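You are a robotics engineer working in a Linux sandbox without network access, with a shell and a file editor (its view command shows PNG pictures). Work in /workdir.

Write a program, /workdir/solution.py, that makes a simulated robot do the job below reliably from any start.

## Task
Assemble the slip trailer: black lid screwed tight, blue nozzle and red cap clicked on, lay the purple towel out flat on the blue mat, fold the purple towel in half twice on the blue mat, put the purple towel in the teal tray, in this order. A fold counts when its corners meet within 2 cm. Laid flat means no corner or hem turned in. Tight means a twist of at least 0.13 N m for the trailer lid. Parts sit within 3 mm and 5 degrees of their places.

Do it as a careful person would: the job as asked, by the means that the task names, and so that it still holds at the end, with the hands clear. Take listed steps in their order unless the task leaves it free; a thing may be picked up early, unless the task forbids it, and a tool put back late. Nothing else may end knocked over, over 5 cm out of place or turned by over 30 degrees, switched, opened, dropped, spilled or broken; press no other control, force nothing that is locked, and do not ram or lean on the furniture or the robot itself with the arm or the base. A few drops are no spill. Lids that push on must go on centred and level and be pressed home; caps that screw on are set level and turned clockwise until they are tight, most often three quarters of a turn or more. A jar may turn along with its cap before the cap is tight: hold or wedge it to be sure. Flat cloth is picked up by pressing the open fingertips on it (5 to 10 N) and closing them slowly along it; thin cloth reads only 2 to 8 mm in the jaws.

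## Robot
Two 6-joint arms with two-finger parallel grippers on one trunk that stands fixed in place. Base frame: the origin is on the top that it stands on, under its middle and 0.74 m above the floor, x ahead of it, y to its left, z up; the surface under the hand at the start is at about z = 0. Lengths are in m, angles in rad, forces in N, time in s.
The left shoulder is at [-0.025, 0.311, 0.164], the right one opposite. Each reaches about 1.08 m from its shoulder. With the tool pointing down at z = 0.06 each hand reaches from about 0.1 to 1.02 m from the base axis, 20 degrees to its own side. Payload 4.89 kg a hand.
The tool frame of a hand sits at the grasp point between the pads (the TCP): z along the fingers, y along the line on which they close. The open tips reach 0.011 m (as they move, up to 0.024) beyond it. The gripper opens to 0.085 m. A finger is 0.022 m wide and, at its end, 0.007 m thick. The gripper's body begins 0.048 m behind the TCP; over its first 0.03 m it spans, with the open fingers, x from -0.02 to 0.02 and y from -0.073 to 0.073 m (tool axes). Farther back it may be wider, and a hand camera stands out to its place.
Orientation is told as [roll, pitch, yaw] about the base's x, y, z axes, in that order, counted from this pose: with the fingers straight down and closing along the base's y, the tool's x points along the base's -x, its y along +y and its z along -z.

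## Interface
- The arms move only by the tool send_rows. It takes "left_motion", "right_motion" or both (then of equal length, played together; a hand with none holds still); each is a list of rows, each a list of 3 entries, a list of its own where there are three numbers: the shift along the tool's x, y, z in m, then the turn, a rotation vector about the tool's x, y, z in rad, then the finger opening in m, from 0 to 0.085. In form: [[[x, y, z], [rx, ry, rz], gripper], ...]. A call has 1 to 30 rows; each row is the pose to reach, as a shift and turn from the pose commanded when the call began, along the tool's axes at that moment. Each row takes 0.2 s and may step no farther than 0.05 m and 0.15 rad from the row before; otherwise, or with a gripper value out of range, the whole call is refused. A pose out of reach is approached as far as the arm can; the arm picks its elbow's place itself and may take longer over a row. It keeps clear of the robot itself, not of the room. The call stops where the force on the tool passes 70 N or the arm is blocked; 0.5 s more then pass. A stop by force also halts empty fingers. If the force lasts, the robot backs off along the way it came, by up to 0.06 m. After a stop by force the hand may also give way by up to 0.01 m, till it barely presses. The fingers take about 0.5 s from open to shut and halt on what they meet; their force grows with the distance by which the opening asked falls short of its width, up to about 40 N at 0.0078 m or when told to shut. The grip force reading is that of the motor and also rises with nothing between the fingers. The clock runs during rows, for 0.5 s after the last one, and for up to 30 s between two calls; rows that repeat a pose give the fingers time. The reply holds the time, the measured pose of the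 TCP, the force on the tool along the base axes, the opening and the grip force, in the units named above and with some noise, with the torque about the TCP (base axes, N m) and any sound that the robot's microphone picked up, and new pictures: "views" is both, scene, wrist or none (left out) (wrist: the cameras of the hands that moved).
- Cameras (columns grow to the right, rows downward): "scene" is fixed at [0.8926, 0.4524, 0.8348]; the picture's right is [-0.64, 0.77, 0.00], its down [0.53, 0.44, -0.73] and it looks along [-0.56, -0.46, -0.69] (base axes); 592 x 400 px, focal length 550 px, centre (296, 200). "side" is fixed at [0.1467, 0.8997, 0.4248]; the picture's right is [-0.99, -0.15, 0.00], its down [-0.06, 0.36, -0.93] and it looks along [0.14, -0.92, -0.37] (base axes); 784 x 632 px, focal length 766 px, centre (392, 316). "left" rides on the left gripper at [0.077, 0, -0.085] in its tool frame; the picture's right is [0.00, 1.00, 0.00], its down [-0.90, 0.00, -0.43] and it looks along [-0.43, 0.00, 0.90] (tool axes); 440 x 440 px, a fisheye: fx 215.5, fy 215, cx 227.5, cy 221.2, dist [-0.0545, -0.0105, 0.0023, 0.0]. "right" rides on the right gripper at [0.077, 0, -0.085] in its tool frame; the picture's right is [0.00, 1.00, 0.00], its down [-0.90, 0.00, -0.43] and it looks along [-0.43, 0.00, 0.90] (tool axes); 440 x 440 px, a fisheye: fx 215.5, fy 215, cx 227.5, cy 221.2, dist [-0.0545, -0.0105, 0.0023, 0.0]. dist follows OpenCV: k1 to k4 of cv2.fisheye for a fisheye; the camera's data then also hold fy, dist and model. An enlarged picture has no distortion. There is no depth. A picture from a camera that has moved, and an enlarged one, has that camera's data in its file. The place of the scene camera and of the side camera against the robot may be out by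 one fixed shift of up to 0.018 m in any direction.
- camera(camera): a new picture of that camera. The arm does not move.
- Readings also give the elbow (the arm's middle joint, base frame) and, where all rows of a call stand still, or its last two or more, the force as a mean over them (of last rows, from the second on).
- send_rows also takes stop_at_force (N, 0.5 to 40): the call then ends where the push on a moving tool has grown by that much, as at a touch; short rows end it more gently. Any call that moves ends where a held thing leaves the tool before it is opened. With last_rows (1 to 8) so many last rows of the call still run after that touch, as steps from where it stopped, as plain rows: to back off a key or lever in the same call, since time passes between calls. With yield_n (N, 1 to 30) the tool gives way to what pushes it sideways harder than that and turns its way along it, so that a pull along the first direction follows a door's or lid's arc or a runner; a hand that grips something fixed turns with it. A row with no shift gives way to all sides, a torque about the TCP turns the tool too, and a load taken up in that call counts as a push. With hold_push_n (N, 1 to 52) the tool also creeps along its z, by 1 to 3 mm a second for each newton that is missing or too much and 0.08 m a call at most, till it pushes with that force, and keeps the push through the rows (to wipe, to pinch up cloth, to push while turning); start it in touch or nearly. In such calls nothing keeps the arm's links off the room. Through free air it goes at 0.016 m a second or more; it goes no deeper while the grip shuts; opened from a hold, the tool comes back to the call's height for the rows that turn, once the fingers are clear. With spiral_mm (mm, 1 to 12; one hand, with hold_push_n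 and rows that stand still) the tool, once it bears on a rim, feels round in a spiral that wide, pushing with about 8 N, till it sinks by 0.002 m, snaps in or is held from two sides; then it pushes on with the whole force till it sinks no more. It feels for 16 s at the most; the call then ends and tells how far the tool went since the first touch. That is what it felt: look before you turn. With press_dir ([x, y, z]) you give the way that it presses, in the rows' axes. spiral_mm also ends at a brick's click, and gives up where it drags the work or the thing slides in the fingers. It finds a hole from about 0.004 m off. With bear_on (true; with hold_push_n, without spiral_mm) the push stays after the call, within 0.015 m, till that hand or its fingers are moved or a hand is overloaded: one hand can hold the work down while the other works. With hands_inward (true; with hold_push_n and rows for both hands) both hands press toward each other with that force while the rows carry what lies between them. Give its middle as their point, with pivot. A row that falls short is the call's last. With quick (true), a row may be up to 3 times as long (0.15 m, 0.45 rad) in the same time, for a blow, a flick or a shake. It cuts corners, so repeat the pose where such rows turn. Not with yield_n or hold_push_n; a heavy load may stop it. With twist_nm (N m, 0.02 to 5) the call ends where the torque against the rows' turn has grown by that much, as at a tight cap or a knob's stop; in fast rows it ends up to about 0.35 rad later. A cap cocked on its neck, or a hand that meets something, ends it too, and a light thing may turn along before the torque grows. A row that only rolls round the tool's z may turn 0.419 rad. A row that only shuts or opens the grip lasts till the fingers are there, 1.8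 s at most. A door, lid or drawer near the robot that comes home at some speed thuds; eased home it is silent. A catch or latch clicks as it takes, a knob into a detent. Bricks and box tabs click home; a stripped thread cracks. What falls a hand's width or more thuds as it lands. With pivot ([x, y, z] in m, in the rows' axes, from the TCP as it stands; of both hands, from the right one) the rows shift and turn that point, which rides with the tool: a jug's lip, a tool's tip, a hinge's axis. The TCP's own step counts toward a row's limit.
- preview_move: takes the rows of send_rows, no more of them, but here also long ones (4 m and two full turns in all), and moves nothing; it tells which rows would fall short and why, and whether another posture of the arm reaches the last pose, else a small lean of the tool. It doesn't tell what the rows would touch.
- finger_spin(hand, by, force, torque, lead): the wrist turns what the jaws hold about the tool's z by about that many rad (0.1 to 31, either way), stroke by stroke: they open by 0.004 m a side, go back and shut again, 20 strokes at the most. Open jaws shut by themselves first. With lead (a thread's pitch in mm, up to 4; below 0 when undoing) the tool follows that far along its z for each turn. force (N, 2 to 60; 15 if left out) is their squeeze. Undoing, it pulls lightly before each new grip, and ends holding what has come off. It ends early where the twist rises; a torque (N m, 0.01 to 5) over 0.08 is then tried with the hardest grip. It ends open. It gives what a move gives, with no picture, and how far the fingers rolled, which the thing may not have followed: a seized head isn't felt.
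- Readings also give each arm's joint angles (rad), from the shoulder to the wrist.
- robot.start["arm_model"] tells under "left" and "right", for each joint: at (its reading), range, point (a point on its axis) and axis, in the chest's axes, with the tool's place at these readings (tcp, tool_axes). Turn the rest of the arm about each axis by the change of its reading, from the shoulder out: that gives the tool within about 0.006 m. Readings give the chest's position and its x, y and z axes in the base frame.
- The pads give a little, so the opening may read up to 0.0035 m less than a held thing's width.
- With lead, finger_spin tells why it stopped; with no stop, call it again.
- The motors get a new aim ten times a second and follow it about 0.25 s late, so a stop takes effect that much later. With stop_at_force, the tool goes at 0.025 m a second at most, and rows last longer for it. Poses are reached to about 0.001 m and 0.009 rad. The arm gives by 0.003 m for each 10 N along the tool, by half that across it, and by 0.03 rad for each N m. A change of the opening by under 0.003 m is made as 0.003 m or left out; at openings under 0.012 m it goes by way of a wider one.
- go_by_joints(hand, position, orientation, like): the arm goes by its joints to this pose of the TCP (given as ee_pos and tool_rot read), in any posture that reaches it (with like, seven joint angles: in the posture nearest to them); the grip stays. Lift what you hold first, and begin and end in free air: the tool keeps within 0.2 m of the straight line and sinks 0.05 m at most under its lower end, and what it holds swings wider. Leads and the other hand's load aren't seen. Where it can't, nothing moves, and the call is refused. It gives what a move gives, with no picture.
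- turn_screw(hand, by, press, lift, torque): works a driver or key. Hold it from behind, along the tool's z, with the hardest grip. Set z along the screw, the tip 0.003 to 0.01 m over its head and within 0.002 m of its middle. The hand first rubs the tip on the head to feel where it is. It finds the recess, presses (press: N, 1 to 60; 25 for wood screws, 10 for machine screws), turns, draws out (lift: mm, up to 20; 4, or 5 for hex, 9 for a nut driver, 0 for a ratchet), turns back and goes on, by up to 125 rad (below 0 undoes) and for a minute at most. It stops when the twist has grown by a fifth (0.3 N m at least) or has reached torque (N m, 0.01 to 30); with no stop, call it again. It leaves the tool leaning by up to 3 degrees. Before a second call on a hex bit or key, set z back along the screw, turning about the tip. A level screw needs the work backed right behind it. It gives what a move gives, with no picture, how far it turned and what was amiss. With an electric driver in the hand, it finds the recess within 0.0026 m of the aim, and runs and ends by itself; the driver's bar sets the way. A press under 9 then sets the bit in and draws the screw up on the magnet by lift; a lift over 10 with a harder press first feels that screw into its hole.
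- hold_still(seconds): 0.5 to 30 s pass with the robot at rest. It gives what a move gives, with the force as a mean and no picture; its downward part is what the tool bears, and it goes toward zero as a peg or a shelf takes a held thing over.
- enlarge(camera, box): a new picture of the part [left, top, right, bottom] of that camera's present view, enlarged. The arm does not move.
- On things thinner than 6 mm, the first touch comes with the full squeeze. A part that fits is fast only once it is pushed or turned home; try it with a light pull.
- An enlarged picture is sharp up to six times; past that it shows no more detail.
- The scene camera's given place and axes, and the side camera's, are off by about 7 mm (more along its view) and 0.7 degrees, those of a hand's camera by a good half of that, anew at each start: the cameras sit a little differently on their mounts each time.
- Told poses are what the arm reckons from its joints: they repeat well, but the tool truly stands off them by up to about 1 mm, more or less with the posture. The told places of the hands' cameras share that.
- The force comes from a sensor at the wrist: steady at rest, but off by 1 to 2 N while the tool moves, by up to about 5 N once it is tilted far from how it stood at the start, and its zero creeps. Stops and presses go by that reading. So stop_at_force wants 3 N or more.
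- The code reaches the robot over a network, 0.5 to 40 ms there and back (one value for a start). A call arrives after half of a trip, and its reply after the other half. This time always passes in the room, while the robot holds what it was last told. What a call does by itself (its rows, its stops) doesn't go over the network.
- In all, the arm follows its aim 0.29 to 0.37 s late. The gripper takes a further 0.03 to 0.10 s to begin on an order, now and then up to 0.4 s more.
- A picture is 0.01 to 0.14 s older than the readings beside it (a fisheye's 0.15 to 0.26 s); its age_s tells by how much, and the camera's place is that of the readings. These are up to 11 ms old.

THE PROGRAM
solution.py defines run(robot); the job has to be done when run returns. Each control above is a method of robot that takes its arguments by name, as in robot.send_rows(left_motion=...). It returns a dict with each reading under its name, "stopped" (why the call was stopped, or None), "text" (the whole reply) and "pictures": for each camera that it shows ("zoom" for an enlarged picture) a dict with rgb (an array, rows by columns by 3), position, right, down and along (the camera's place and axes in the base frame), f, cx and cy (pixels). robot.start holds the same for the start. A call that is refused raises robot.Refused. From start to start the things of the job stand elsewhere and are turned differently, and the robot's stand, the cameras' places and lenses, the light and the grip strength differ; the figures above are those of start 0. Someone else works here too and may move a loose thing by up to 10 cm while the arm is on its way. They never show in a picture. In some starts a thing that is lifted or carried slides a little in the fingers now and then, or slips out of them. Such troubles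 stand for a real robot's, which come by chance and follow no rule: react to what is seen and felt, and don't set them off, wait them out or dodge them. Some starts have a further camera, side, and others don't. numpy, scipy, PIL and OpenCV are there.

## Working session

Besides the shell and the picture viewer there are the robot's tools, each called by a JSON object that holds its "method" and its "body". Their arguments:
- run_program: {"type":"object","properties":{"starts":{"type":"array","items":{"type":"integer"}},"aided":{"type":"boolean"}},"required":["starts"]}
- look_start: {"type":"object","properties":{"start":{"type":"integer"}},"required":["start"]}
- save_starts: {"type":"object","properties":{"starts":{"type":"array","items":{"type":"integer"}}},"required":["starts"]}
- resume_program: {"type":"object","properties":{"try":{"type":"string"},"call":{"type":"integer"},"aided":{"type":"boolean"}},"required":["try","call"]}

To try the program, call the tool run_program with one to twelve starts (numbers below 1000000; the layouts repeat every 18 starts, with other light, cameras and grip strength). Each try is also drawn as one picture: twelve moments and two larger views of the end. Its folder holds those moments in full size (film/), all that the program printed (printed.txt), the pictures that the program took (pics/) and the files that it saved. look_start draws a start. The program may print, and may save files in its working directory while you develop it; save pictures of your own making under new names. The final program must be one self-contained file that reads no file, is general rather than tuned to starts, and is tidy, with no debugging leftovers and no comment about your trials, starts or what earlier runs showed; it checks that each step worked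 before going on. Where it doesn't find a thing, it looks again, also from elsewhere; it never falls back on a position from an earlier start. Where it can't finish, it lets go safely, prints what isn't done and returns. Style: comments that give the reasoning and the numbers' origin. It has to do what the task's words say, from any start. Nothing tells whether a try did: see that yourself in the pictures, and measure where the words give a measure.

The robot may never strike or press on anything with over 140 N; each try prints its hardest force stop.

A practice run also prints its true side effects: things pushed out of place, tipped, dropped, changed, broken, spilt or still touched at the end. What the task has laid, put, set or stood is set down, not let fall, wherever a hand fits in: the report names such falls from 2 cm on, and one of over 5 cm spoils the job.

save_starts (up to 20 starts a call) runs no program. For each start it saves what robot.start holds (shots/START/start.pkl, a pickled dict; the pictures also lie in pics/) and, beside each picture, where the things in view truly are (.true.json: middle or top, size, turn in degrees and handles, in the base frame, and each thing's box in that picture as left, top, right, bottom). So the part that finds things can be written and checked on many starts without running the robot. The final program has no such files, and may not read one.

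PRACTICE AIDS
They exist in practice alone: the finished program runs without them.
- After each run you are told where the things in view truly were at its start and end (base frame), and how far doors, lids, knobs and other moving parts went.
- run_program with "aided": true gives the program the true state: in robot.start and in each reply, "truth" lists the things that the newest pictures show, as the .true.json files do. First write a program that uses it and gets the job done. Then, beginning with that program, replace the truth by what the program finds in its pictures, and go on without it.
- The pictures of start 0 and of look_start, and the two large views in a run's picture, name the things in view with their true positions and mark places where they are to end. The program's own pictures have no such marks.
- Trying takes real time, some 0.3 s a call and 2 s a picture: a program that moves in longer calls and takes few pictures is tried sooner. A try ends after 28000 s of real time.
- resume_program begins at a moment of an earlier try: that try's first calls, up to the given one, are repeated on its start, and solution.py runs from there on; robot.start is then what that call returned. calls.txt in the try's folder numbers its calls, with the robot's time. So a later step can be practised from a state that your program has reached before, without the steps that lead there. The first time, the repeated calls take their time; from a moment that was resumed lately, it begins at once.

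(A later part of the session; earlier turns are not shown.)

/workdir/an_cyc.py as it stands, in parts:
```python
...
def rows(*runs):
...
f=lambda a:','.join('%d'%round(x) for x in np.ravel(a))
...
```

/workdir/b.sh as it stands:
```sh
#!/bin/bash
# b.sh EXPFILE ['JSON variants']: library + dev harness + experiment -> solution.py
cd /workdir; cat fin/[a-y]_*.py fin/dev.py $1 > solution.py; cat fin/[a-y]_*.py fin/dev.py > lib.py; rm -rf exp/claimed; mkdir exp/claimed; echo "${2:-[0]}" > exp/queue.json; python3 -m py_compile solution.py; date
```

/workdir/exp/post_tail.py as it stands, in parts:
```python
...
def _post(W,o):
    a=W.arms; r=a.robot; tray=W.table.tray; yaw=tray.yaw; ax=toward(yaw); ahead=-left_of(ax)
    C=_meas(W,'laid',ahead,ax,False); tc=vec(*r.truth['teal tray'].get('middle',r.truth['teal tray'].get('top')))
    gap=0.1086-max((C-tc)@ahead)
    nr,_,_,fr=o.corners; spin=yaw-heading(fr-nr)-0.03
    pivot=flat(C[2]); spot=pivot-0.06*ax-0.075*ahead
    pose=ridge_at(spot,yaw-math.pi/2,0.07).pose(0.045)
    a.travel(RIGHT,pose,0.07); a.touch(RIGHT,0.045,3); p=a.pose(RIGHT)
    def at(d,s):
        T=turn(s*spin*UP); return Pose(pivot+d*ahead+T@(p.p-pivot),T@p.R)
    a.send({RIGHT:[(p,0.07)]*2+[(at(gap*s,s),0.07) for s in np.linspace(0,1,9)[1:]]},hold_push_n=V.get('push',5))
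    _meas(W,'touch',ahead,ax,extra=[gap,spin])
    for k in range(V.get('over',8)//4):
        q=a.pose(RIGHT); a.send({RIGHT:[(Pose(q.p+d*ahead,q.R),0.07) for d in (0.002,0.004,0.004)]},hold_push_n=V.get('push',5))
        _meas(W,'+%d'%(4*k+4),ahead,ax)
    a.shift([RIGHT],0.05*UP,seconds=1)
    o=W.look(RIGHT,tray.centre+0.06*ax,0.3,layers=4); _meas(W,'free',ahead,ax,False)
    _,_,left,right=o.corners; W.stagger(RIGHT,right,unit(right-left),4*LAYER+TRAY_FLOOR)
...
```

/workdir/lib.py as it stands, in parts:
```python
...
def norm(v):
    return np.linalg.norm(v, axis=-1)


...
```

```bash
cd /workdir && sed -i "s/tc=vec(\*r.truth\['teal tray'\].get('middle',r.truth\['teal tray'\].get('top')))/tc=vec(*r.truth['teal tray']['centre'])/" exp/post_tail.py && grep -n "tc=" exp/post_tail.py | cut -c1-140 && cat exp/full.py exp/post_tail.py > exp/post.py && ./b.sh exp/post.py '[{"towel":1,"tries":1,"vary":{"nudge":[0,5,8,11],"over":[8,12,16]}}]'
```

```text
28:    C=_meas(W,'laid',ahead,ax,False); tc=vec(*r.truth['teal tray']['centre'])
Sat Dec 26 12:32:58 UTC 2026
```

{"method": "run_program", "body": {"starts": [187,189,190,191,192,193,194,196,197,198,199,200], "aided": true}}

```text
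start 187: the program ran to its end; ended at 387 s after 211 calls; force stops 0; side effects: none; picture: runs/086_start187/film.png
truly, at the start (base frame, m): slip trailer bottle middle [0.562, -0.212, 0.042], turned -61.0 degrees; trailer lid middle [0.438, -0.245, 0.013], turned -55.0 degrees; trailer nozzle middle [0.335, -0.245, 0.007], turned -90.0 degrees; nozzle cap middle [0.179, -0.233, 0.008], turned -171.0 degrees; purple towel middle [0.3, 0.122, 0.021], its own corners [[0.219, 0.104, 0.003], [0.323, 0.198, 0.004], [0.432, 0.105, 0.003], [0.239, 0.024, 0.003]], 29% lying open; blue mat top [0.42, 0.075, 0.0], turned -90.0 degrees; teal tray top [0.364, -0.431, 0.004], turned -101.0 degrees; teal tray middle [0.364, -0.431, 0.02], turned -11.0 degrees; round sponge middle [0.87, -0.51, 0.134]; clay pat middle [0.86, -0.4, 0.134], turned -81.0 degrees; clay pat middle [0.86, -0.325, 0.134], turned -79.0 degrees
truly, at the end (base frame, m): slip trailer bottle middle [0.562, -0.212, 0.042], turned -61.0 degrees; trailer lid middle [0.438, -0.245, 0.013], turned -55.0 degrees; trailer nozzle middle [0.335, -0.245, 0.007], turned -90.0 degrees; nozzle cap middle [0.179, -0.233, 0.008], turned -171.0 degrees; purple towel middle [0.336, -0.471, 0.016], its own corners [[0.416, -0.545, 0.038], [0.413, -0.552, 0.013], [0.407, -0.55, 0.007], [0.416, -0.546, 0.007]], 26% lying open; blue mat top [0.42, 0.075, 0.0], turned -90.0 degrees; teal tray top [0.364, -0.432, 0.004], turned -101.0 degrees; folded orange t-shirt middle [0.351, 0.5, 0.031], turned -89.0 degrees; teal tray middle [0.364, -0.432, 0.02], turned -11.0 degrees; folded orange t-shirt middle [0.35, 0.492, 0.01], turned -91.0 degrees; orange t-shirt middle [0.655, 0.525, 0.036],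 its own corners (two of the hem, then the upper outer ends) [[0.585, 0.523, 0.006], [0.647, 0.524, 0.006], [0.685, 0.429, 0.005], [0.598, 0.605, 0.009]], the middle of its top edge [0.74, 0.527, 0.007], 19% lying open; shirt basket middle [0.65, 0.52, 0.03], turned -90.0 degrees
truly, parts that move: clay scale tare button slides from 0 (shut) to 2 (open) mm: -0 at the start, -0 to -0 on the way, -0 at the end
Done.

start 189: the program ran to its end; ended at 379 s after 211 calls; force stops 0; side effects: none; picture: runs/086_start189/film.png
truly, at the start (base frame, m): slip trailer bottle middle [0.577, -0.177, 0.042], turned -120.0 degrees; trailer lid middle [0.484, -0.202, 0.013], turned 88.0 degrees; trailer nozzle middle [0.269, -0.23, 0.007], turned -109.0 degrees; nozzle cap middle [0.358, -0.189, 0.008], turned 177.0 degrees; purple towel middle [0.3, 0.172, 0.021], its own corners [[0.219, 0.154, 0.003], [0.323, 0.248, 0.004], [0.432, 0.155, 0.003], [0.239, 0.074, 0.003]], 29% lying open; blue mat top [0.42, 0.125, 0.0], turned -90.0 degrees; teal tray top [0.41, -0.389, 0.004], turned -88.0 degrees; round sponge middle [0.87, -0.46, 0.134]; teal tray middle [0.41, -0.389, 0.02], turned 2.0 degrees; word stamp middle [0.84, -0.86, 0.149], turned -175.0 degrees; clay pat middle [0.86, -0.35, 0.134], turned -81.0 degrees
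truly, at the end (base frame, m): slip trailer bottle middle [0.577, -0.177, 0.042], turned -120.0 degrees; trailer lid middle [0.484, -0.202, 0.013], turned 88.0 degrees; trailer nozzle middle [0.269, -0.23, 0.007], turned -109.0 degrees; nozzle cap middle [0.358, -0.189, 0.008], turned 177.0 degrees; purple towel middle [0.394, -0.434, 0.016], its own corners [[0.49, -0.488, 0.041], [0.485, -0.495, 0.016], [0.486, -0.495, 0.009], [0.487, -0.49, 0.007]], 26% lying open; blue mat top [0.42, 0.125, 0.0], turned -90.0 degrees; teal tray top [0.41, -0.389, 0.004], turned -88.0 degrees; folded orange t-shirt middle [0.351, 0.55, 0.031], turned -89.0 degrees; folded orange t-shirt middle [0.35, 0.542, 0.01], turned -91.0 degrees; teal tray middle [0.41, -0.389, 0.02], turned 2.0 degrees; orange t-shirt middle [0.655, 0.575, 0.036], its own corners (two of the hem, then the upper outer ends) [[0.585, 0.573, 0.006], [0.647, 0.574, 0.006], [0.685, 0.479, 0.005], [0.598, 0.655, 0.009]], the middle of its top edge [0.74, 0.577, 0.007], 19% lying open; shirt basket middle [0.65, 0.57, 0.03], turned -90.0 degrees
truly, parts that move: clay scale tare button slides from 0 (shut) to 2 (open) mm: -0 at the start, -0 to -0 on the way, -0 at the end
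Done.

start 190: the program ran to its end; ended at 388 s after 208 calls; force stops 0; side effects: none; picture: runs/086_start190/film.png
truly, at the start (base frame, m): slip trailer bottle middle [0.557, -0.267, 0.042], turned -80.0 degrees; trailer lid middle [0.434, -0.293, 0.013], turned -106.0 degrees; trailer nozzle middle [0.37, -0.292, 0.007], turned -89.0 degrees; nozzle cap middle [0.268, -0.334, 0.008], turned -165.0 degrees; purple towel middle [0.25, 0.072, 0.021], its own corners [[0.169, 0.054, 0.003], [0.273, 0.148, 0.004], [0.382, 0.055, 0.003], [0.189, -0.026, 0.003]], 29% lying open; blue mat top [0.37, 0.025, 0.0], turned -90.0 degrees; teal tray top [0.316, -0.5, 0.004], turned -97.0 degrees; teal tray middle [0.316, -0.5, 0.02], turned -7.0 degrees; round sponge middle [0.82, -0.56, 0.134]; clay pat middle [0.81, -0.45, 0.134], turned -81.0 degrees; clay pat middle [0.81, -0.3, 0.134], turned -79.0 degrees; clay pat middle [0.81, -0.375, 0.134], turned -79.0 degrees
truly, at the end (base frame, m): slip trailer bottle middle [0.557, -0.267, 0.042], turned -80.0 degrees; trailer lid middle [0.434, -0.293, 0.013], turned -106.0 degrees; trailer nozzle middle [0.37, -0.292, 0.007], turned -89.0 degrees; nozzle cap middle [0.268, -0.334, 0.008], turned -165.0 degrees; purple towel middle [0.287, -0.536, 0.016], its own corners [[0.372, -0.607, 0.027], [0.369, -0.616, 0.022], [0.368, -0.616, 0.014], [0.372, -0.608, 0.007]], 27% lying open; blue mat top [0.37, 0.025, 0.0], turned -90.0 degrees; teal tray top [0.316, -0.501, 0.004], turned -97.0 degrees; folded orange t-shirt middle [0.301, 0.45, 0.031], turned -89.0 degrees; teal tray middle [0.316, -0.501, 0.02], turned -7.0 degrees; folded orange t-shirt middle [0.3, 0.442, 0.01], turned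 -91.0 degrees; orange t-shirt middle [0.605, 0.475, 0.036], its own corners (two of the hem, then the upper outer ends) [[0.535, 0.473, 0.006], [0.597, 0.474, 0.006], [0.635, 0.379, 0.005], [0.548, 0.555, 0.009]], the middle of its top edge [0.69, 0.477, 0.007], 19% lying open; shirt basket middle [0.6, 0.47, 0.03], turned -90.0 degrees; clay pat middle [0.81, -0.45, 0.134], turned -81.0 degrees; round sponge middle [0.82, -0.56, 0.134]; clay pat middle [0.81, -0.375, 0.134], turned -79.0 degrees
truly, parts that move: clay scale tare button slides from 0 (shut) to 2 (open) mm: -0 at the start, -0 to -0 on the way, -0 at the end
Done.

start 191: the program ran to its end; ended at 370 s after 208 calls; force stops 0; side effects: none; picture: runs/086_start191/film.png
truly, at the start (base frame, m): slip trailer bottle middle [0.305, -0.176, 0.042], turned -87.0 degrees; trailer lid middle [0.515, -0.187, 0.013], turned -126.0 degrees; trailer nozzle middle [0.213, -0.283, 0.007], turned -98.0 degrees; nozzle cap middle [0.462, -0.167, 0.008], turned 176.0 degrees; purple towel middle [0.3, 0.172, 0.021], its own corners [[0.219, 0.154, 0.003], [0.323, 0.248, 0.004], [0.432, 0.155, 0.003], [0.239, 0.074, 0.003]], 29% lying open; blue mat top [0.42, 0.125, 0.0], turned -90.0 degrees; teal tray top [0.499, -0.397, 0.004], turned -87.0 degrees; teal tray middle [0.499, -0.397, 0.02], turned 3.0 degrees
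truly, at the end (base frame, m): slip trailer bottle middle [0.305, -0.176, 0.042], turned -87.0 degrees; trailer lid middle [0.515, -0.187, 0.013], turned -126.0 degrees; trailer nozzle middle [0.213, -0.283, 0.007], turned -98.0 degrees; nozzle cap middle [0.462, -0.167, 0.008], turned 176.0 degrees; purple towel middle [0.48, -0.437, 0.015], its own corners [[0.577, -0.484, 0.03], [0.578, -0.501, 0.015], [0.575, -0.501, 0.007], [0.573, -0.492, 0.007]], 28% lying open; blue mat top [0.42, 0.125, 0.0], turned -90.0 degrees; teal tray top [0.499, -0.397, 0.004], turned -87.0 degrees; folded orange t-shirt middle [0.351, 0.55, 0.031], turned -89.0 degrees; teal tray middle [0.499, -0.397, 0.02], turned 3.0 degrees; folded orange t-shirt middle [0.35, 0.542, 0.01], turned -91.0 degrees; orange t-shirt middle [0.655, 0.575, 0.036], its own corners (two of the hem, then the upper outer ends) [[0.585, 0.573, 0.006], [0.647, 0.574, 0.006], [0.685, 0.479, 0.005], [0.598, 0.655, 0.009]], the middle of its top edge [0.74, 0.577, 0.007], 19% lying open; shirt basket middle [0.65, 0.57, 0.03], turned -90.0 degrees
truly, parts that move: clay scale tare button slides from 0 (shut) to 2 (open) mm: -0 at the start, -0 to -0 on the way, -0 at the end
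Done.

start 192: the program ran to its end; ended at 351 s after 187 calls; force stops 0; side effects: none; picture: runs/086_start192/film.png
truly, at the start (base frame, m): slip trailer bottle middle [0.412, -0.201, 0.042], turned -40.0 degrees; trailer lid middle [0.564, -0.234, 0.013], turned -45.0 degrees; trailer nozzle middle [0.271, -0.261, 0.007], turned 71.0 degrees; nozzle cap middle [0.481, -0.23, 0.008], turned -109.0 degrees; purple towel middle [0.25, 0.122, 0.021], its own corners [[0.169, 0.104, 0.003], [0.273, 0.198, 0.004], [0.382, 0.105, 0.003], [0.189, 0.025, 0.003]], 29% lying open; blue mat top [0.37, 0.075, 0.0], turned -90.0 degrees; teal tray top [0.459, -0.417, 0.004], turned -92.0 degrees; teal tray middle [0.459, -0.417, 0.02], turned -2.0 degrees
truly, at the end (base frame, m): slip trailer bottle middle [0.337, -0.24, 0.042], turned -44.0 degrees; trailer lid middle [0.564, -0.234, 0.013], turned -45.0 degrees; trailer nozzle middle [0.271, -0.261, 0.007], turned 71.0 degrees; nozzle cap middle [0.481, -0.23, 0.008], turned -109.0 degrees; purple towel middle [0.44, -0.46, 0.016], its own corners [[0.533, -0.515, 0.04], [0.53, -0.528, 0.019], [0.527, -0.528, 0.012], [0.528, -0.525, 0.007]], 27% lying open; blue mat top [0.37, 0.075, 0.0], turned -90.0 degrees; teal tray top [0.459, -0.417, 0.004], turned -92.0 degrees; teal tray middle [0.459, -0.417, 0.02], turned -2.0 degrees; folded orange t-shirt middle [0.301, 0.5, 0.031], turned -89.0 degrees; folded orange t-shirt middle [0.3, 0.492, 0.01], turned -91.0 degrees; orange t-shirt middle [0.605, 0.525, 0.036], its own corners (two of the hem, then the upper outer ends) [[0.535, 0.523, 0.006], [0.596, 0.524, 0.006], [0.635, 0.429, 0.005], [0.548, 0.606, 0.009]], the middle of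 its top edge [0.69, 0.527, 0.007], 19% lying open; shirt basket middle [0.6, 0.52, 0.03], turned -90.0 degrees; round sponge middle [0.82, -0.51, 0.134]; clay pat middle [0.81, -0.4, 0.134], turned -81.0 degrees; clay pat middle [0.81, -0.325, 0.134], turned -79.0 degrees
truly, parts that move: clay scale tare button slides from 0 (shut) to 2 (open) mm: -0 at the start, -0 to -0 on the way, -0 at the end
Done.

start 193: the program ran to its end; ended at 389 s after 210 calls; force stops 0; side effects: none; picture: runs/086_start193/film.png
truly, at the start (base frame, m): slip trailer bottle middle [0.547, -0.265, 0.042], turned -45.0 degrees; trailer lid middle [0.442, -0.273, 0.013], turned -2.0 degrees; trailer nozzle middle [0.277, -0.293, 0.007], turned -9.0 degrees; nozzle cap middle [0.166, -0.289, 0.008], turned -148.0 degrees; purple towel middle [0.25, 0.072, 0.021], its own corners [[0.169, 0.054, 0.003], [0.273, 0.148, 0.004], [0.382, 0.055, 0.003], [0.189, -0.025, 0.003]], 29% lying open; blue mat top [0.37, 0.025, 0.0], turned -90.0 degrees; teal tray top [0.312, -0.505, 0.004], turned -89.0 degrees; clay pat middle [0.81, -0.3, 0.134], turned -79.0 degrees; clay pat middle [0.81, -0.375, 0.134], turned -79.0 degrees; clay pat middle [0.81, -0.45, 0.134], turned -81.0 degrees; round sponge middle [0.82, -0.56, 0.134]; clay scale middle [1.0, -0.41, 0.129], turned 180.0 degrees
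truly, at the end (base frame, m): slip trailer bottle middle [0.547, -0.265, 0.042], turned -45.0 degrees; trailer lid middle [0.442, -0.273, 0.013], turned -2.0 degrees; trailer nozzle middle [0.277, -0.293, 0.007], turned -9.0 degrees; nozzle cap middle [0.166, -0.289, 0.008], turned -148.0 degrees; purple towel middle [0.298, -0.55, 0.017], its own corners [[0.397, -0.605, 0.042], [0.388, -0.613, 0.02], [0.386, -0.613, 0.013], [0.387, -0.612, 0.007]], 26% lying open; blue mat top [0.37, 0.025, 0.0], turned -90.0 degrees; teal tray top [0.312, -0.506, 0.004], turned -89.0 degrees; folded orange t-shirt middle [0.301, 0.45, 0.031], turned -89.0 degrees; teal tray middle [0.312, -0.506, 0.02], turned 1.0 degrees; folded orange t-shirt middle [0.3, 0.442, 0.01], turned -91.0 degrees; orange t-shirt middle [0.605, 0.475, 0.036], its own corners (two of the hem, then the upper outer ends) [[0.535, 0.473, 0.006], [0.596, 0.474, 0.006], [0.635, 0.379, 0.005], [0.548, 0.556, 0.009]], the middle of its top edge [0.69, 0.477, 0.007], 19% lying open; shirt basket middle [0.6, 0.47, 0.03], turned -90.0 degrees; clay pat middle [0.81, -0.45, 0.134], turned -81.0 degrees; round sponge middle [0.82, -0.56, 0.134]; clay pat middle [0.81, -0.375, 0.134], turned -79.0 degrees
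truly, parts that move: clay scale tare button slides from 0 (shut) to 2 (open) mm: -0 at the start, -0 to -0 on the way, -0 at the end
Done.

start 194: the program ran to its end; ended at 376 s after 206 calls; force stops 0; side effects: none; picture: runs/086_start194/film.png
truly, at the start (base frame, m): slip trailer bottle middle [0.384, -0.231, 0.042], turned -91.0 degrees; trailer lid middle [0.245, -0.283, 0.013], turned -71.0 degrees; trailer nozzle middle [0.182, -0.213, 0.007], turned -64.0 degrees; nozzle cap middle [0.114, -0.266, 0.008], turned 71.0 degrees; purple towel middle [0.25, 0.122, 0.021], its own corners [[0.169, 0.104, 0.003], [0.273, 0.198, 0.004], [0.382, 0.105, 0.003], [0.189, 0.024, 0.003]], 29% lying open; blue mat top [0.37, 0.075, 0.0], turned -90.0 degrees; teal tray top [0.409, -0.452, 0.004], turned -94.0 degrees; teal tray middle [0.409, -0.452, 0.02], turned -4.0 degrees; clay pat middle [0.81, -0.25, 0.134], turned -79.0 degrees; clay pat middle [0.81, -0.325, 0.134], turned -79.0 degrees; round sponge middle [0.82, -0.51, 0.134]
truly, at the end (base frame, m): slip trailer bottle middle [0.384, -0.231, 0.042], turned -91.0 degrees; trailer lid middle [0.245, -0.283, 0.013], turned -71.0 degrees; trailer nozzle middle [0.182, -0.213, 0.007], turned -64.0 degrees; nozzle cap middle [0.114, -0.266, 0.008], turned 71.0 degrees; purple towel middle [0.388, -0.49, 0.016], its own corners [[0.478, -0.552, 0.033], [0.473, -0.564, 0.016], [0.471, -0.564, 0.011], [0.477, -0.559, 0.007]], 27% lying open; blue mat top [0.37, 0.075, 0.0], turned -90.0 degrees; teal tray top [0.409, -0.452, 0.004], turned -94.0 degrees; teal tray middle [0.409, -0.452, 0.02], turned -4.0 degrees; folded orange t-shirt middle [0.301, 0.5, 0.031], turned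 -89.0 degrees; folded orange t-shirt middle [0.3, 0.492, 0.01], turned -91.0 degrees; orange t-shirt middle [0.605, 0.525, 0.036], its own corners (two of the hem, then the upper outer ends) [[0.535, 0.523, 0.006], [0.597, 0.524, 0.006], [0.635, 0.429, 0.005], [0.548, 0.605, 0.009]], the middle of its top edge [0.69, 0.527, 0.007], 19% lying open; shirt basket middle [0.6, 0.52, 0.03], turned -90.0 degrees; round sponge middle [0.82, -0.51, 0.134]; clay pat middle [0.81, -0.4, 0.134], turned -81.0 degrees; clay pat middle [0.81, -0.325, 0.134], turned -79.0 degrees
truly, parts that move: clay scale tare button slides from 0 (shut) to 2 (open) mm: -0 at the start, -0 to -0 on the way, -0 at the end
Done.

start 196: the program ran to its end; ended at 402 s after 226 calls; force stops 0; side effects: none; picture: runs/086_start196/film.png
truly, at the start (base frame, m): slip trailer bottle middle [0.53, -0.169, 0.042], turned 169.0 degrees; trailer lid middle [0.407, -0.199, 0.013], turned 144.0 degrees; trailer nozzle middle [0.257, -0.175, 0.007], turned -163.0 degrees; nozzle cap middle [0.475, -0.21, 0.008], turned -83.0 degrees; purple towel middle [0.3, 0.172, 0.021], its own corners [[0.219, 0.154, 0.003], [0.323, 0.248, 0.004], [0.432, 0.155, 0.003], [0.239, 0.074, 0.003]], 29% lying open; blue mat top [0.42, 0.125, 0.0], turned -90.0 degrees; teal tray top [0.33, -0.395, 0.004], turned -94.0 degrees; teal tray middle [0.33, -0.395, 0.02], turned -4.0 degrees; round sponge middle [0.87, -0.46, 0.134]; clay pat middle [0.86, -0.35, 0.134], turned -81.0 degrees; clay pat middle [0.86, -0.2, 0.134], turned -79.0 degrees
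truly, at the end (base frame, m): slip trailer bottle middle [0.53, -0.169, 0.042], turned 169.0 degrees; trailer lid middle [0.407, -0.199, 0.013], turned 144.0 degrees; trailer nozzle middle [0.257, -0.175, 0.007], turned -163.0 degrees; nozzle cap middle [0.475, -0.21, 0.008], turned -83.0 degrees; purple towel middle [0.311, -0.432, 0.016], its own corners [[0.403, -0.495, 0.032], [0.395, -0.508, 0.017], [0.391, -0.507, 0.011], [0.402, -0.501, 0.007]], 27% lying open; blue mat top [0.42, 0.125, 0.0], turned -90.0 degrees; teal tray top [0.33, -0.395, 0.004], turned -94.0 degrees; folded orange t-shirt middle [0.351, 0.55, 0.031], turned -89.0 degrees; folded orange t-shirt middle [0.35, 0.542, 0.01], turned -91.0 degrees; teal tray middle [0.33, -0.395, 0.02], turned -4.0 degrees; orange t-shirt middle [0.655, 0.575, 0.036], its own corners (two of the hem, then the upper outer ends) [[0.585, 0.573, 0.006], [0.647, 0.574, 0.006], [0.685, 0.479, 0.005], [0.598, 0.655, 0.009]], the middle of its top edge [0.74, 0.577, 0.007], 19% lying open; shirt basket middle [0.65, 0.57, 0.03], turned -90.0 degrees
truly, parts that move: clay scale tare button slides from 0 (shut) to 2 (open) mm: -0 at the start, -0 to -0 on the way, -0 at the end
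Done.

start 197: the program ran to its end; ended at 362 s after 185 calls; force stops 0; side effects: none; picture: runs/086_start197/film.png
truly, at the start (base frame, m): slip trailer bottle middle [0.583, -0.319, 0.042], turned 60.0 degrees; trailer lid middle [0.441, -0.272, 0.013], turned 137.0 degrees; trailer nozzle middle [0.352, -0.261, 0.007], turned 149.0 degrees; nozzle cap middle [0.321, -0.329, 0.008], turned -3.0 degrees; purple towel middle [0.3, 0.072, 0.021], its own corners [[0.219, 0.054, 0.003], [0.323, 0.148, 0.004], [0.432, 0.055, 0.003], [0.239, -0.026, 0.003]], 29% lying open; blue mat top [0.42, 0.025, 0.0], turned -90.0 degrees; teal tray top [0.369, -0.48, 0.004], turned -86.0 degrees; teal tray middle [0.369, -0.48, 0.02], turned 4.0 degrees
truly, at the end (base frame, m): slip trailer bottle middle [0.583, -0.319, 0.042], turned 60.0 degrees; trailer lid middle [0.441, -0.272, 0.013], turned 137.0 degrees; trailer nozzle middle [0.352, -0.261, 0.007], turned 149.0 degrees; nozzle cap middle [0.321, -0.329, 0.008], turned -3.0 degrees; purple towel middle [0.351, -0.521, 0.016], its own corners [[0.45, -0.571, 0.027], [0.447, -0.583, 0.021], [0.441, -0.584, 0.014], [0.446, -0.578, 0.007]], 27% lying open; blue mat top [0.42, 0.025, 0.0], turned -90.0 degrees; teal tray top [0.369, -0.48, 0.004], turned -86.0 degrees; teal tray middle [0.369, -0.48, 0.02], turned 4.0 degrees; folded orange t-shirt middle [0.351, 0.45, 0.031], turned -89.0 degrees; folded orange t-shirt middle [0.35, 0.442, 0.01], turned -91.0 degrees; orange t-shirt middle [0.655, 0.475, 0.036], its own corners (two of the hem, then the upper outer ends) [[0.585, 0.473, 0.006], [0.647, 0.474, 0.006], [0.685, 0.379, 0.005], [0.598, 0.555, 0.009]], the middle of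 its top edge [0.74, 0.477, 0.007], 19% lying open; shirt basket middle [0.65, 0.47, 0.03], turned -90.0 degrees
truly, parts that move: clay scale tare button slides from 0 (shut) to 2 (open) mm: -0 at the start, -0 to -0 on the way, -0 at the end
Done.

start 198: the program ran to its end; ended at 414 s after 226 calls; force stops 0; side effects: none; picture: runs/086_start198/film.png
truly, at the start (base frame, m): slip trailer bottle middle [0.543, -0.162, 0.042], turned 14.0 degrees; trailer lid middle [0.409, -0.198, 0.013], turned -108.0 degrees; trailer nozzle middle [0.233, -0.135, 0.007], turned -75.0 degrees; nozzle cap middle [0.278, -0.233, 0.008], turned 59.0 degrees; purple towel middle [0.3, 0.172, 0.021], its own corners [[0.219, 0.154, 0.003], [0.323, 0.248, 0.004], [0.432, 0.155, 0.003], [0.239, 0.075, 0.003]], 29% lying open; blue mat top [0.42, 0.125, 0.0], turned -90.0 degrees; teal tray top [0.489, -0.382, 0.004], turned -85.0 degrees; teal tray middle [0.489, -0.382, 0.02], turned 5.0 degrees; round sponge middle [0.87, -0.46, 0.134]
truly, at the end (base frame, m): slip trailer bottle middle [0.543, -0.162, 0.042], turned 14.0 degrees; trailer lid middle [0.409, -0.198, 0.013], turned -108.0 degrees; trailer nozzle middle [0.233, -0.135, 0.007], turned -75.0 degrees; nozzle cap middle [0.278, -0.233, 0.008], turned 59.0 degrees; purple towel middle [0.475, -0.427, 0.016], its own corners [[0.574, -0.471, 0.037], [0.572, -0.483, 0.018], [0.571, -0.483, 0.012], [0.576, -0.478, 0.007]], 27% lying open; blue mat top [0.42, 0.125, 0.0], turned -90.0 degrees; teal tray top [0.489, -0.382, 0.004], turned -85.0 degrees; folded orange t-shirt middle [0.351, 0.55, 0.031], turned -89.0 degrees; teal tray middle [0.489, -0.382, 0.02], turned 5.0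 degrees; folded orange t-shirt middle [0.35, 0.542, 0.01], turned -91.0 degrees; orange t-shirt middle [0.655, 0.575, 0.036], its own corners (two of the hem, then the upper outer ends) [[0.585, 0.573, 0.006], [0.646, 0.574, 0.006], [0.685, 0.479, 0.005], [0.598, 0.656, 0.009]], the middle of its top edge [0.74, 0.577, 0.007], 19% lying open; shirt basket middle [0.65, 0.57, 0.03], turned -90.0 degrees
truly, parts that move: clay scale tare button slides from 0 (shut) to 2 (open) mm: -0 at the start, -0 to -0 on the way, -0 at the end
Done.

start 199: the program ran to its end; ended at 356 s after 188 calls; force stops 0; side effects: none; picture: runs/086_start199/film.png
truly, at the start (base frame, m): slip trailer bottle middle [0.511, -0.189, 0.042], turned -31.0 degrees; trailer lid middle [0.213, -0.176, 0.013], turned -91.0 degrees; trailer nozzle middle [0.337, -0.222, 0.007], turned -31.0 degrees; nozzle cap middle [0.248, -0.225, 0.008], turned 94.0 degrees; purple towel middle [0.25, 0.172, 0.021], its own corners [[0.169, 0.154, 0.003], [0.273, 0.248, 0.004], [0.382, 0.155, 0.003], [0.189, 0.075, 0.003]], 29% lying open; blue mat top [0.37, 0.125, 0.0], turned -90.0 degrees; teal tray top [0.42, -0.414, 0.004], turned -75.0 degrees; clay pat middle [0.81, -0.2, 0.134], turned -79.0 degrees; teal tray middle [0.42, -0.414, 0.02], turned 15.0 degrees; clay pat middle [0.81, -0.275, 0.134], turned -79.0 degrees; word stamp middle [0.79, -0.86, 0.149], turned -175.0 degrees; clay pat middle [0.81, -0.35, 0.134], turned -81.0 degrees
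truly, at the end (base frame, m): slip trailer bottle middle [0.511, -0.189, 0.042], turned -31.0 degrees; trailer lid middle [0.213, -0.176, 0.013], turned -91.0 degrees; trailer nozzle middle [0.337, -0.222, 0.007], turned -31.0 degrees; nozzle cap middle [0.248, -0.225, 0.008], turned 94.0 degrees; purple towel middle [0.413, -0.461, 0.016], its own corners [[0.519, -0.488, 0.039], [0.518, -0.5, 0.02], [0.52, -0.499, 0.013], [0.517, -0.497, 0.007]], 27% lying open; blue mat top [0.37, 0.125, 0.0], turned -90.0 degrees; teal tray top [0.42, -0.414, 0.004], turned -75.0 degrees; folded orange t-shirt middle [0.301, 0.55, 0.031], turned -89.0 degrees; teal tray middle [0.42, -0.414, 0.02], turned 15.0 degrees; folded orange t-shirt middle [0.3, 0.542, 0.01], turned -91.0 degrees; orange t-shirt middle [0.605, 0.575, 0.036], its own corners (two of the hem, then the upper outer ends) [[0.535, 0.573, 0.006], [0.596, 0.574, 0.006], [0.635, 0.479, 0.005], [0.548, 0.656, 0.009]], the middle of its top edge [0.69, 0.577, 0.007], 19% lying open; shirt basket middle [0.6, 0.57, 0.03], turned -90.0 degrees; round sponge middle [0.82, -0.46, 0.134]; clay pat middle [0.81, -0.35, 0.134], turned -81.0 degrees
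truly, parts that move: clay scale tare button slides from 0 (shut) to 2 (open) mm: -0 at the start, -0 to -0 on the way, -0 at the end
Done.

start 200: the program ran to its end; ended at 380 s after 212 calls; force stops 0; side effects: none; picture: runs/086_start200/film.png
truly, at the start (base frame, m): slip trailer bottle middle [0.579, -0.176, 0.042], turned -90.0 degrees; trailer lid middle [0.358, -0.207, 0.013], turned -66.0 degrees; trailer nozzle middle [0.222, -0.264, 0.007], turned 170.0 degrees; nozzle cap middle [0.487, -0.168, 0.008], turned 136.0 degrees; purple towel middle [0.3, 0.172, 0.021], its own corners [[0.219, 0.154, 0.003], [0.323, 0.248, 0.004], [0.432, 0.155, 0.003], [0.239, 0.075, 0.003]], 29% lying open; blue mat top [0.42, 0.125, 0.0], turned -90.0 degrees; teal tray top [0.451, -0.405, 0.004], turned -76.0 degrees; teal tray middle [0.451, -0.405, 0.02], turned 14.0 degrees; clay pat middle [0.86, -0.2, 0.134], turned -79.0 degrees
truly, at the end (base frame, m): slip trailer bottle middle [0.579, -0.176, 0.042], turned -90.0 degrees; trailer lid middle [0.358, -0.207, 0.013], turned -66.0 degrees; trailer nozzle middle [0.222, -0.264, 0.007], turned 170.0 degrees; nozzle cap middle [0.487, -0.168, 0.008], turned 136.0 degrees; purple towel middle [0.44, -0.454, 0.016], its own corners [[0.544, -0.485, 0.041], [0.543, -0.494, 0.013], [0.538, -0.494, 0.007], [0.545, -0.487, 0.007]], 26% lying open; blue mat top [0.42, 0.125, 0.0], turned -90.0 degrees; teal tray top [0.451, -0.405, 0.004], turned -76.0 degrees; folded orange t-shirt middle [0.351, 0.55, 0.031], turned -89.0 degrees; teal tray middle [0.451, -0.405, 0.02], turned 14.0 degrees; folded orange t-shirt middle [0.35, 0.542, 0.01], turned -91.0 degrees; orange t-shirt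 middle [0.655, 0.575, 0.036], its own corners (two of the hem, then the upper outer ends) [[0.585, 0.573, 0.006], [0.646, 0.574, 0.006], [0.685, 0.479, 0.005], [0.598, 0.656, 0.009]], the middle of its top edge [0.74, 0.577, 0.007], 19% lying open; shirt basket middle [0.65, 0.57, 0.03], turned -90.0 degrees
truly, parts that move: clay scale tare button slides from 0 (shut) to 2 (open) mm: -0 at the start, -0 to -0 on the way, -0 at the end
Done.
```

```bash
cd /workdir && cat > an_post.py <<'EOF'
import sys,json
from an_cyc import *
for R in rows(*sys.argv[1:]):
    s='%d '%R['start']+' '.join('%s=%s'%kv for kv in R['V'].items())
    if 'f2' in R: s+=' mat %s/%s=%.0f'%(f(R['f2r'][:,0]),f(R['f2r'][:,1]),R['f2x'])
    print(s,R.get('err','')[:50],'L',round((R['lift'] or 0)*1e4),'st',R.get('st_f2'),R.get('st_tray'))
    try: Ps=[json.loads(l) for l in open('runs/%s/post.txt'%R['run'])]
    except OSError: continue
    o='    '
    for p in Ps:
        if p['tag']=='mat': A0=p['P'][0]; continue
        P=np.array(p['P']); d=P[1:]-P[0]; x=np.linalg.norm(P[:,None,:2]-P[None,:,:2],axis=-1).max()
        if p['tag']=='laid' and len(o)>5: o+='\n    '
        o+=' %s %s%s z%s=%.0f%s |'%(p['tag'],f(d[:,0]),'/'+f(d[:,1]) if p['tag'] in('out','laid','free') else '',f(P[2:,2]),x,' A%s'%f(P[0,:2]-A0[:2]) if p['tag']=='out' else '')
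    print(o)
EOF
python3 an_post.py 086
```

```text
187 nudge=8 over=16 mat 12,14,-5/0,0,0=19  L 156 st 16.4 5.4
     in 6,8,-5 z13,37=13 | out 10,13,-4/-1,0,-1 z13,29=17 A-2,1 |
     laid 15,14,-4/-8,-1,0 z16,28=21 | touch 14,14,-5 z16,30=21 | +4 12,13,-5 z15,31=19 | +8 8,8,-6 z14,34=16 | +12 6,6,-6 z14,36=15 | +16 4,5,-4 z13,38=12 | free 6,6,-1/-8,-2,0 z13,38=10 |
189 nudge=8 over=16 mat 10,15,-3/0,-5,0=19  L 124 st 15.4 5.4
     in 5,7,-3 z11,36=11 | out 9,14,-2/0,-5,1 z10,29=17 A-2,0 |
     laid 6,11,-9/0,0,4 z18,29=20 | touch 5,10,-9 z18,30=20 | +4 6,7,-10 z17,32=18 | +8 5,5,-10 z16,35=16 | +12 5,5,-8 z16,37=14 | +16 4,4,-7 z15,41=13 | free 5,5,-2/-1,-2,3 z16,41=9 |
190 nudge=8 over=8 mat 13,15,1/-2,-3,-3=15  L 128 st 12.0 10.0
     in 7,10,3 z21,27=11 | out 11,14,2/-3,-4,-4 z20,26=15 A-2,1 |
     laid 10,12,-2/-3,-2,0 z23,26=14 | touch 12,13,-2 z23,28=15 | +4 10,10,-2 z23,29=13 | +8 8,8,-2 z22,32=11 | free 8,8,-1/-3,-2,0 z22,27=10 |
191 nudge=8 over=8 mat 12,10,-7/8,10,5=19  L 133 st 17.4 5.4
     in 5,11,-5 z24,39=17 | out 12,12,-6/7,11,5 z13,25=19 A-2,0 |
     laid 15,12,-8/2,5,5 z16,26=23 | touch 16,13,-9 z16,31=25 | +4 12,12,-9 z16,31=21 | +8 9,9,-10 z16,33=19 | free 9,9,-8/2,4,4 z15,30=17 |
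192 nudge=0 over=12 mat 10,14,-3/0,-2,-1=17  L 121 st 16.4 5.4
     laid 6,9,-8/-1,2,4 z21,30=17 | touch 7,9,-9 z21,31=18 | +4 6,7,-9 z20,32=16 | +8 5,5,-8 z20,34=14 | +12 3,3,-10 z19,41=14 | free 3,3,-10/-1,2,5 z19,40=14 |
193 nudge=8 over=16 mat 9,15,-1/-6,-5,2=17  L 122 st 12.0 8.4
     in 4,6,-1 z15,25=11 | out 9,12,0/-7,-6,3 z16,24=15 A-2,0 |
     laid 4,8,-8/-2,0,10 z22,26=19 | touch 5,8,-8 z22,28=18 | +4 5,6,-8 z21,28=18 | +8 3,3,-8 z21,28=16 | +12 1,1,-9 z20,40=14 | +16 1,1,-6 z19,42=13 | free 1,1,-7/-1,1,10 z20,42=14 |
194 nudge=11 over=8 mat 9,14,0/-1,-7,-2=16  L 121 st 14.0 5.4
     in 5,7,0 z11,36=10 | out 9,14,0/-1,-8,-2 z10,26=16 A-3,1 |
     laid 7,13,-5/-4,-2,3 z18,28=19 | touch 6,12,-6 z18,30=19 | +4 6,9,-7 z17,31=17 | +8 5,6,-8 z16,34=15 | free 5,5,-7/-6,-4,1 z16,33=14 |
196 nudge=11 over=8 mat 9,15,-2/-5,-3,1=17  L 120 st 13.0 6.0
     in 3,5,-3 z15,38=9 | out 7,12,-2/-5,-4,2 z14,26=15 A-4,1 |
     laid 10,14,-4/-10,-6,1 z18,28=20 | touch 10,14,-6 z18,31=21 | +4 9,10,-6 z18,32=19 | +8 7,8,-7 z17,34=17 | free 7,8,-6/-11,-6,1 z17,32=17 |
197 nudge=0 over=8 mat 12,11,-6/-2,-1,1=18  L 139 st 15.4 12.0
     laid 10,10,-8/-6,0,4 z22,27=20 | touch 10,10,-9 z23,28=21 | +4 8,7,-8 z22,29=18 | +8 7,6,-8 z21,34=17 | free 6,5,-7/-5,1,4 z21,27=16 |
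198 nudge=5 over=12 mat 9,15,-4/-5,-5,-1=19  L 132 st 15.4 5.4
     in 7,10,-3 z17,28=14 | out 9,14,-4/-4,-5,-1 z16,28=18 A0,0 |
     laid 10,15,-4/-6,-4,-1 z21,28=19 | touch 8,14,-6 z21,30=20 | +4 8,12,-5 z21,30=17 | +8 8,8,-5 z20,30=13 | +12 4,5,-8 z19,38=13 | free 4,5,-7/-6,-4,-1 z18,37=12 |
199 nudge=0 over=12 mat 12,15,-3/0,-3,3=19  L 121 st 16.0 6.0
     laid 8,12,-6/1,0,5 z22,30=19 | touch 8,11,-7 z22,31=19 | +4 8,9,-7 z22,31=17 | +8 8,7,-6 z21,31=14 | +12 3,3,-10 z20,41=14 | free 3,3,-8/2,0,4 z20,39=12 |
200 nudge=11 over=16 mat 13,16,0/-2,-3,-1=16  L 153 st 15.0 7.0
     in 5,8,-1 z13,39=9 | out 11,14,0/-3,-3,-1 z10,26=14 A-3,1 |
     laid 14,14,-3/-9,-2,0 z15,29=19 | touch 14,14,-3 z14,31=19 | +4 11,11,-4 z13,33=18 | +8 8,8,-5 z13,36=16 | +12 6,7,-5 z13,40=14 | +16 5,6,-6 z13,46=14 | free 5,6,-2/-8,-4,0 z13,41=11 |
```

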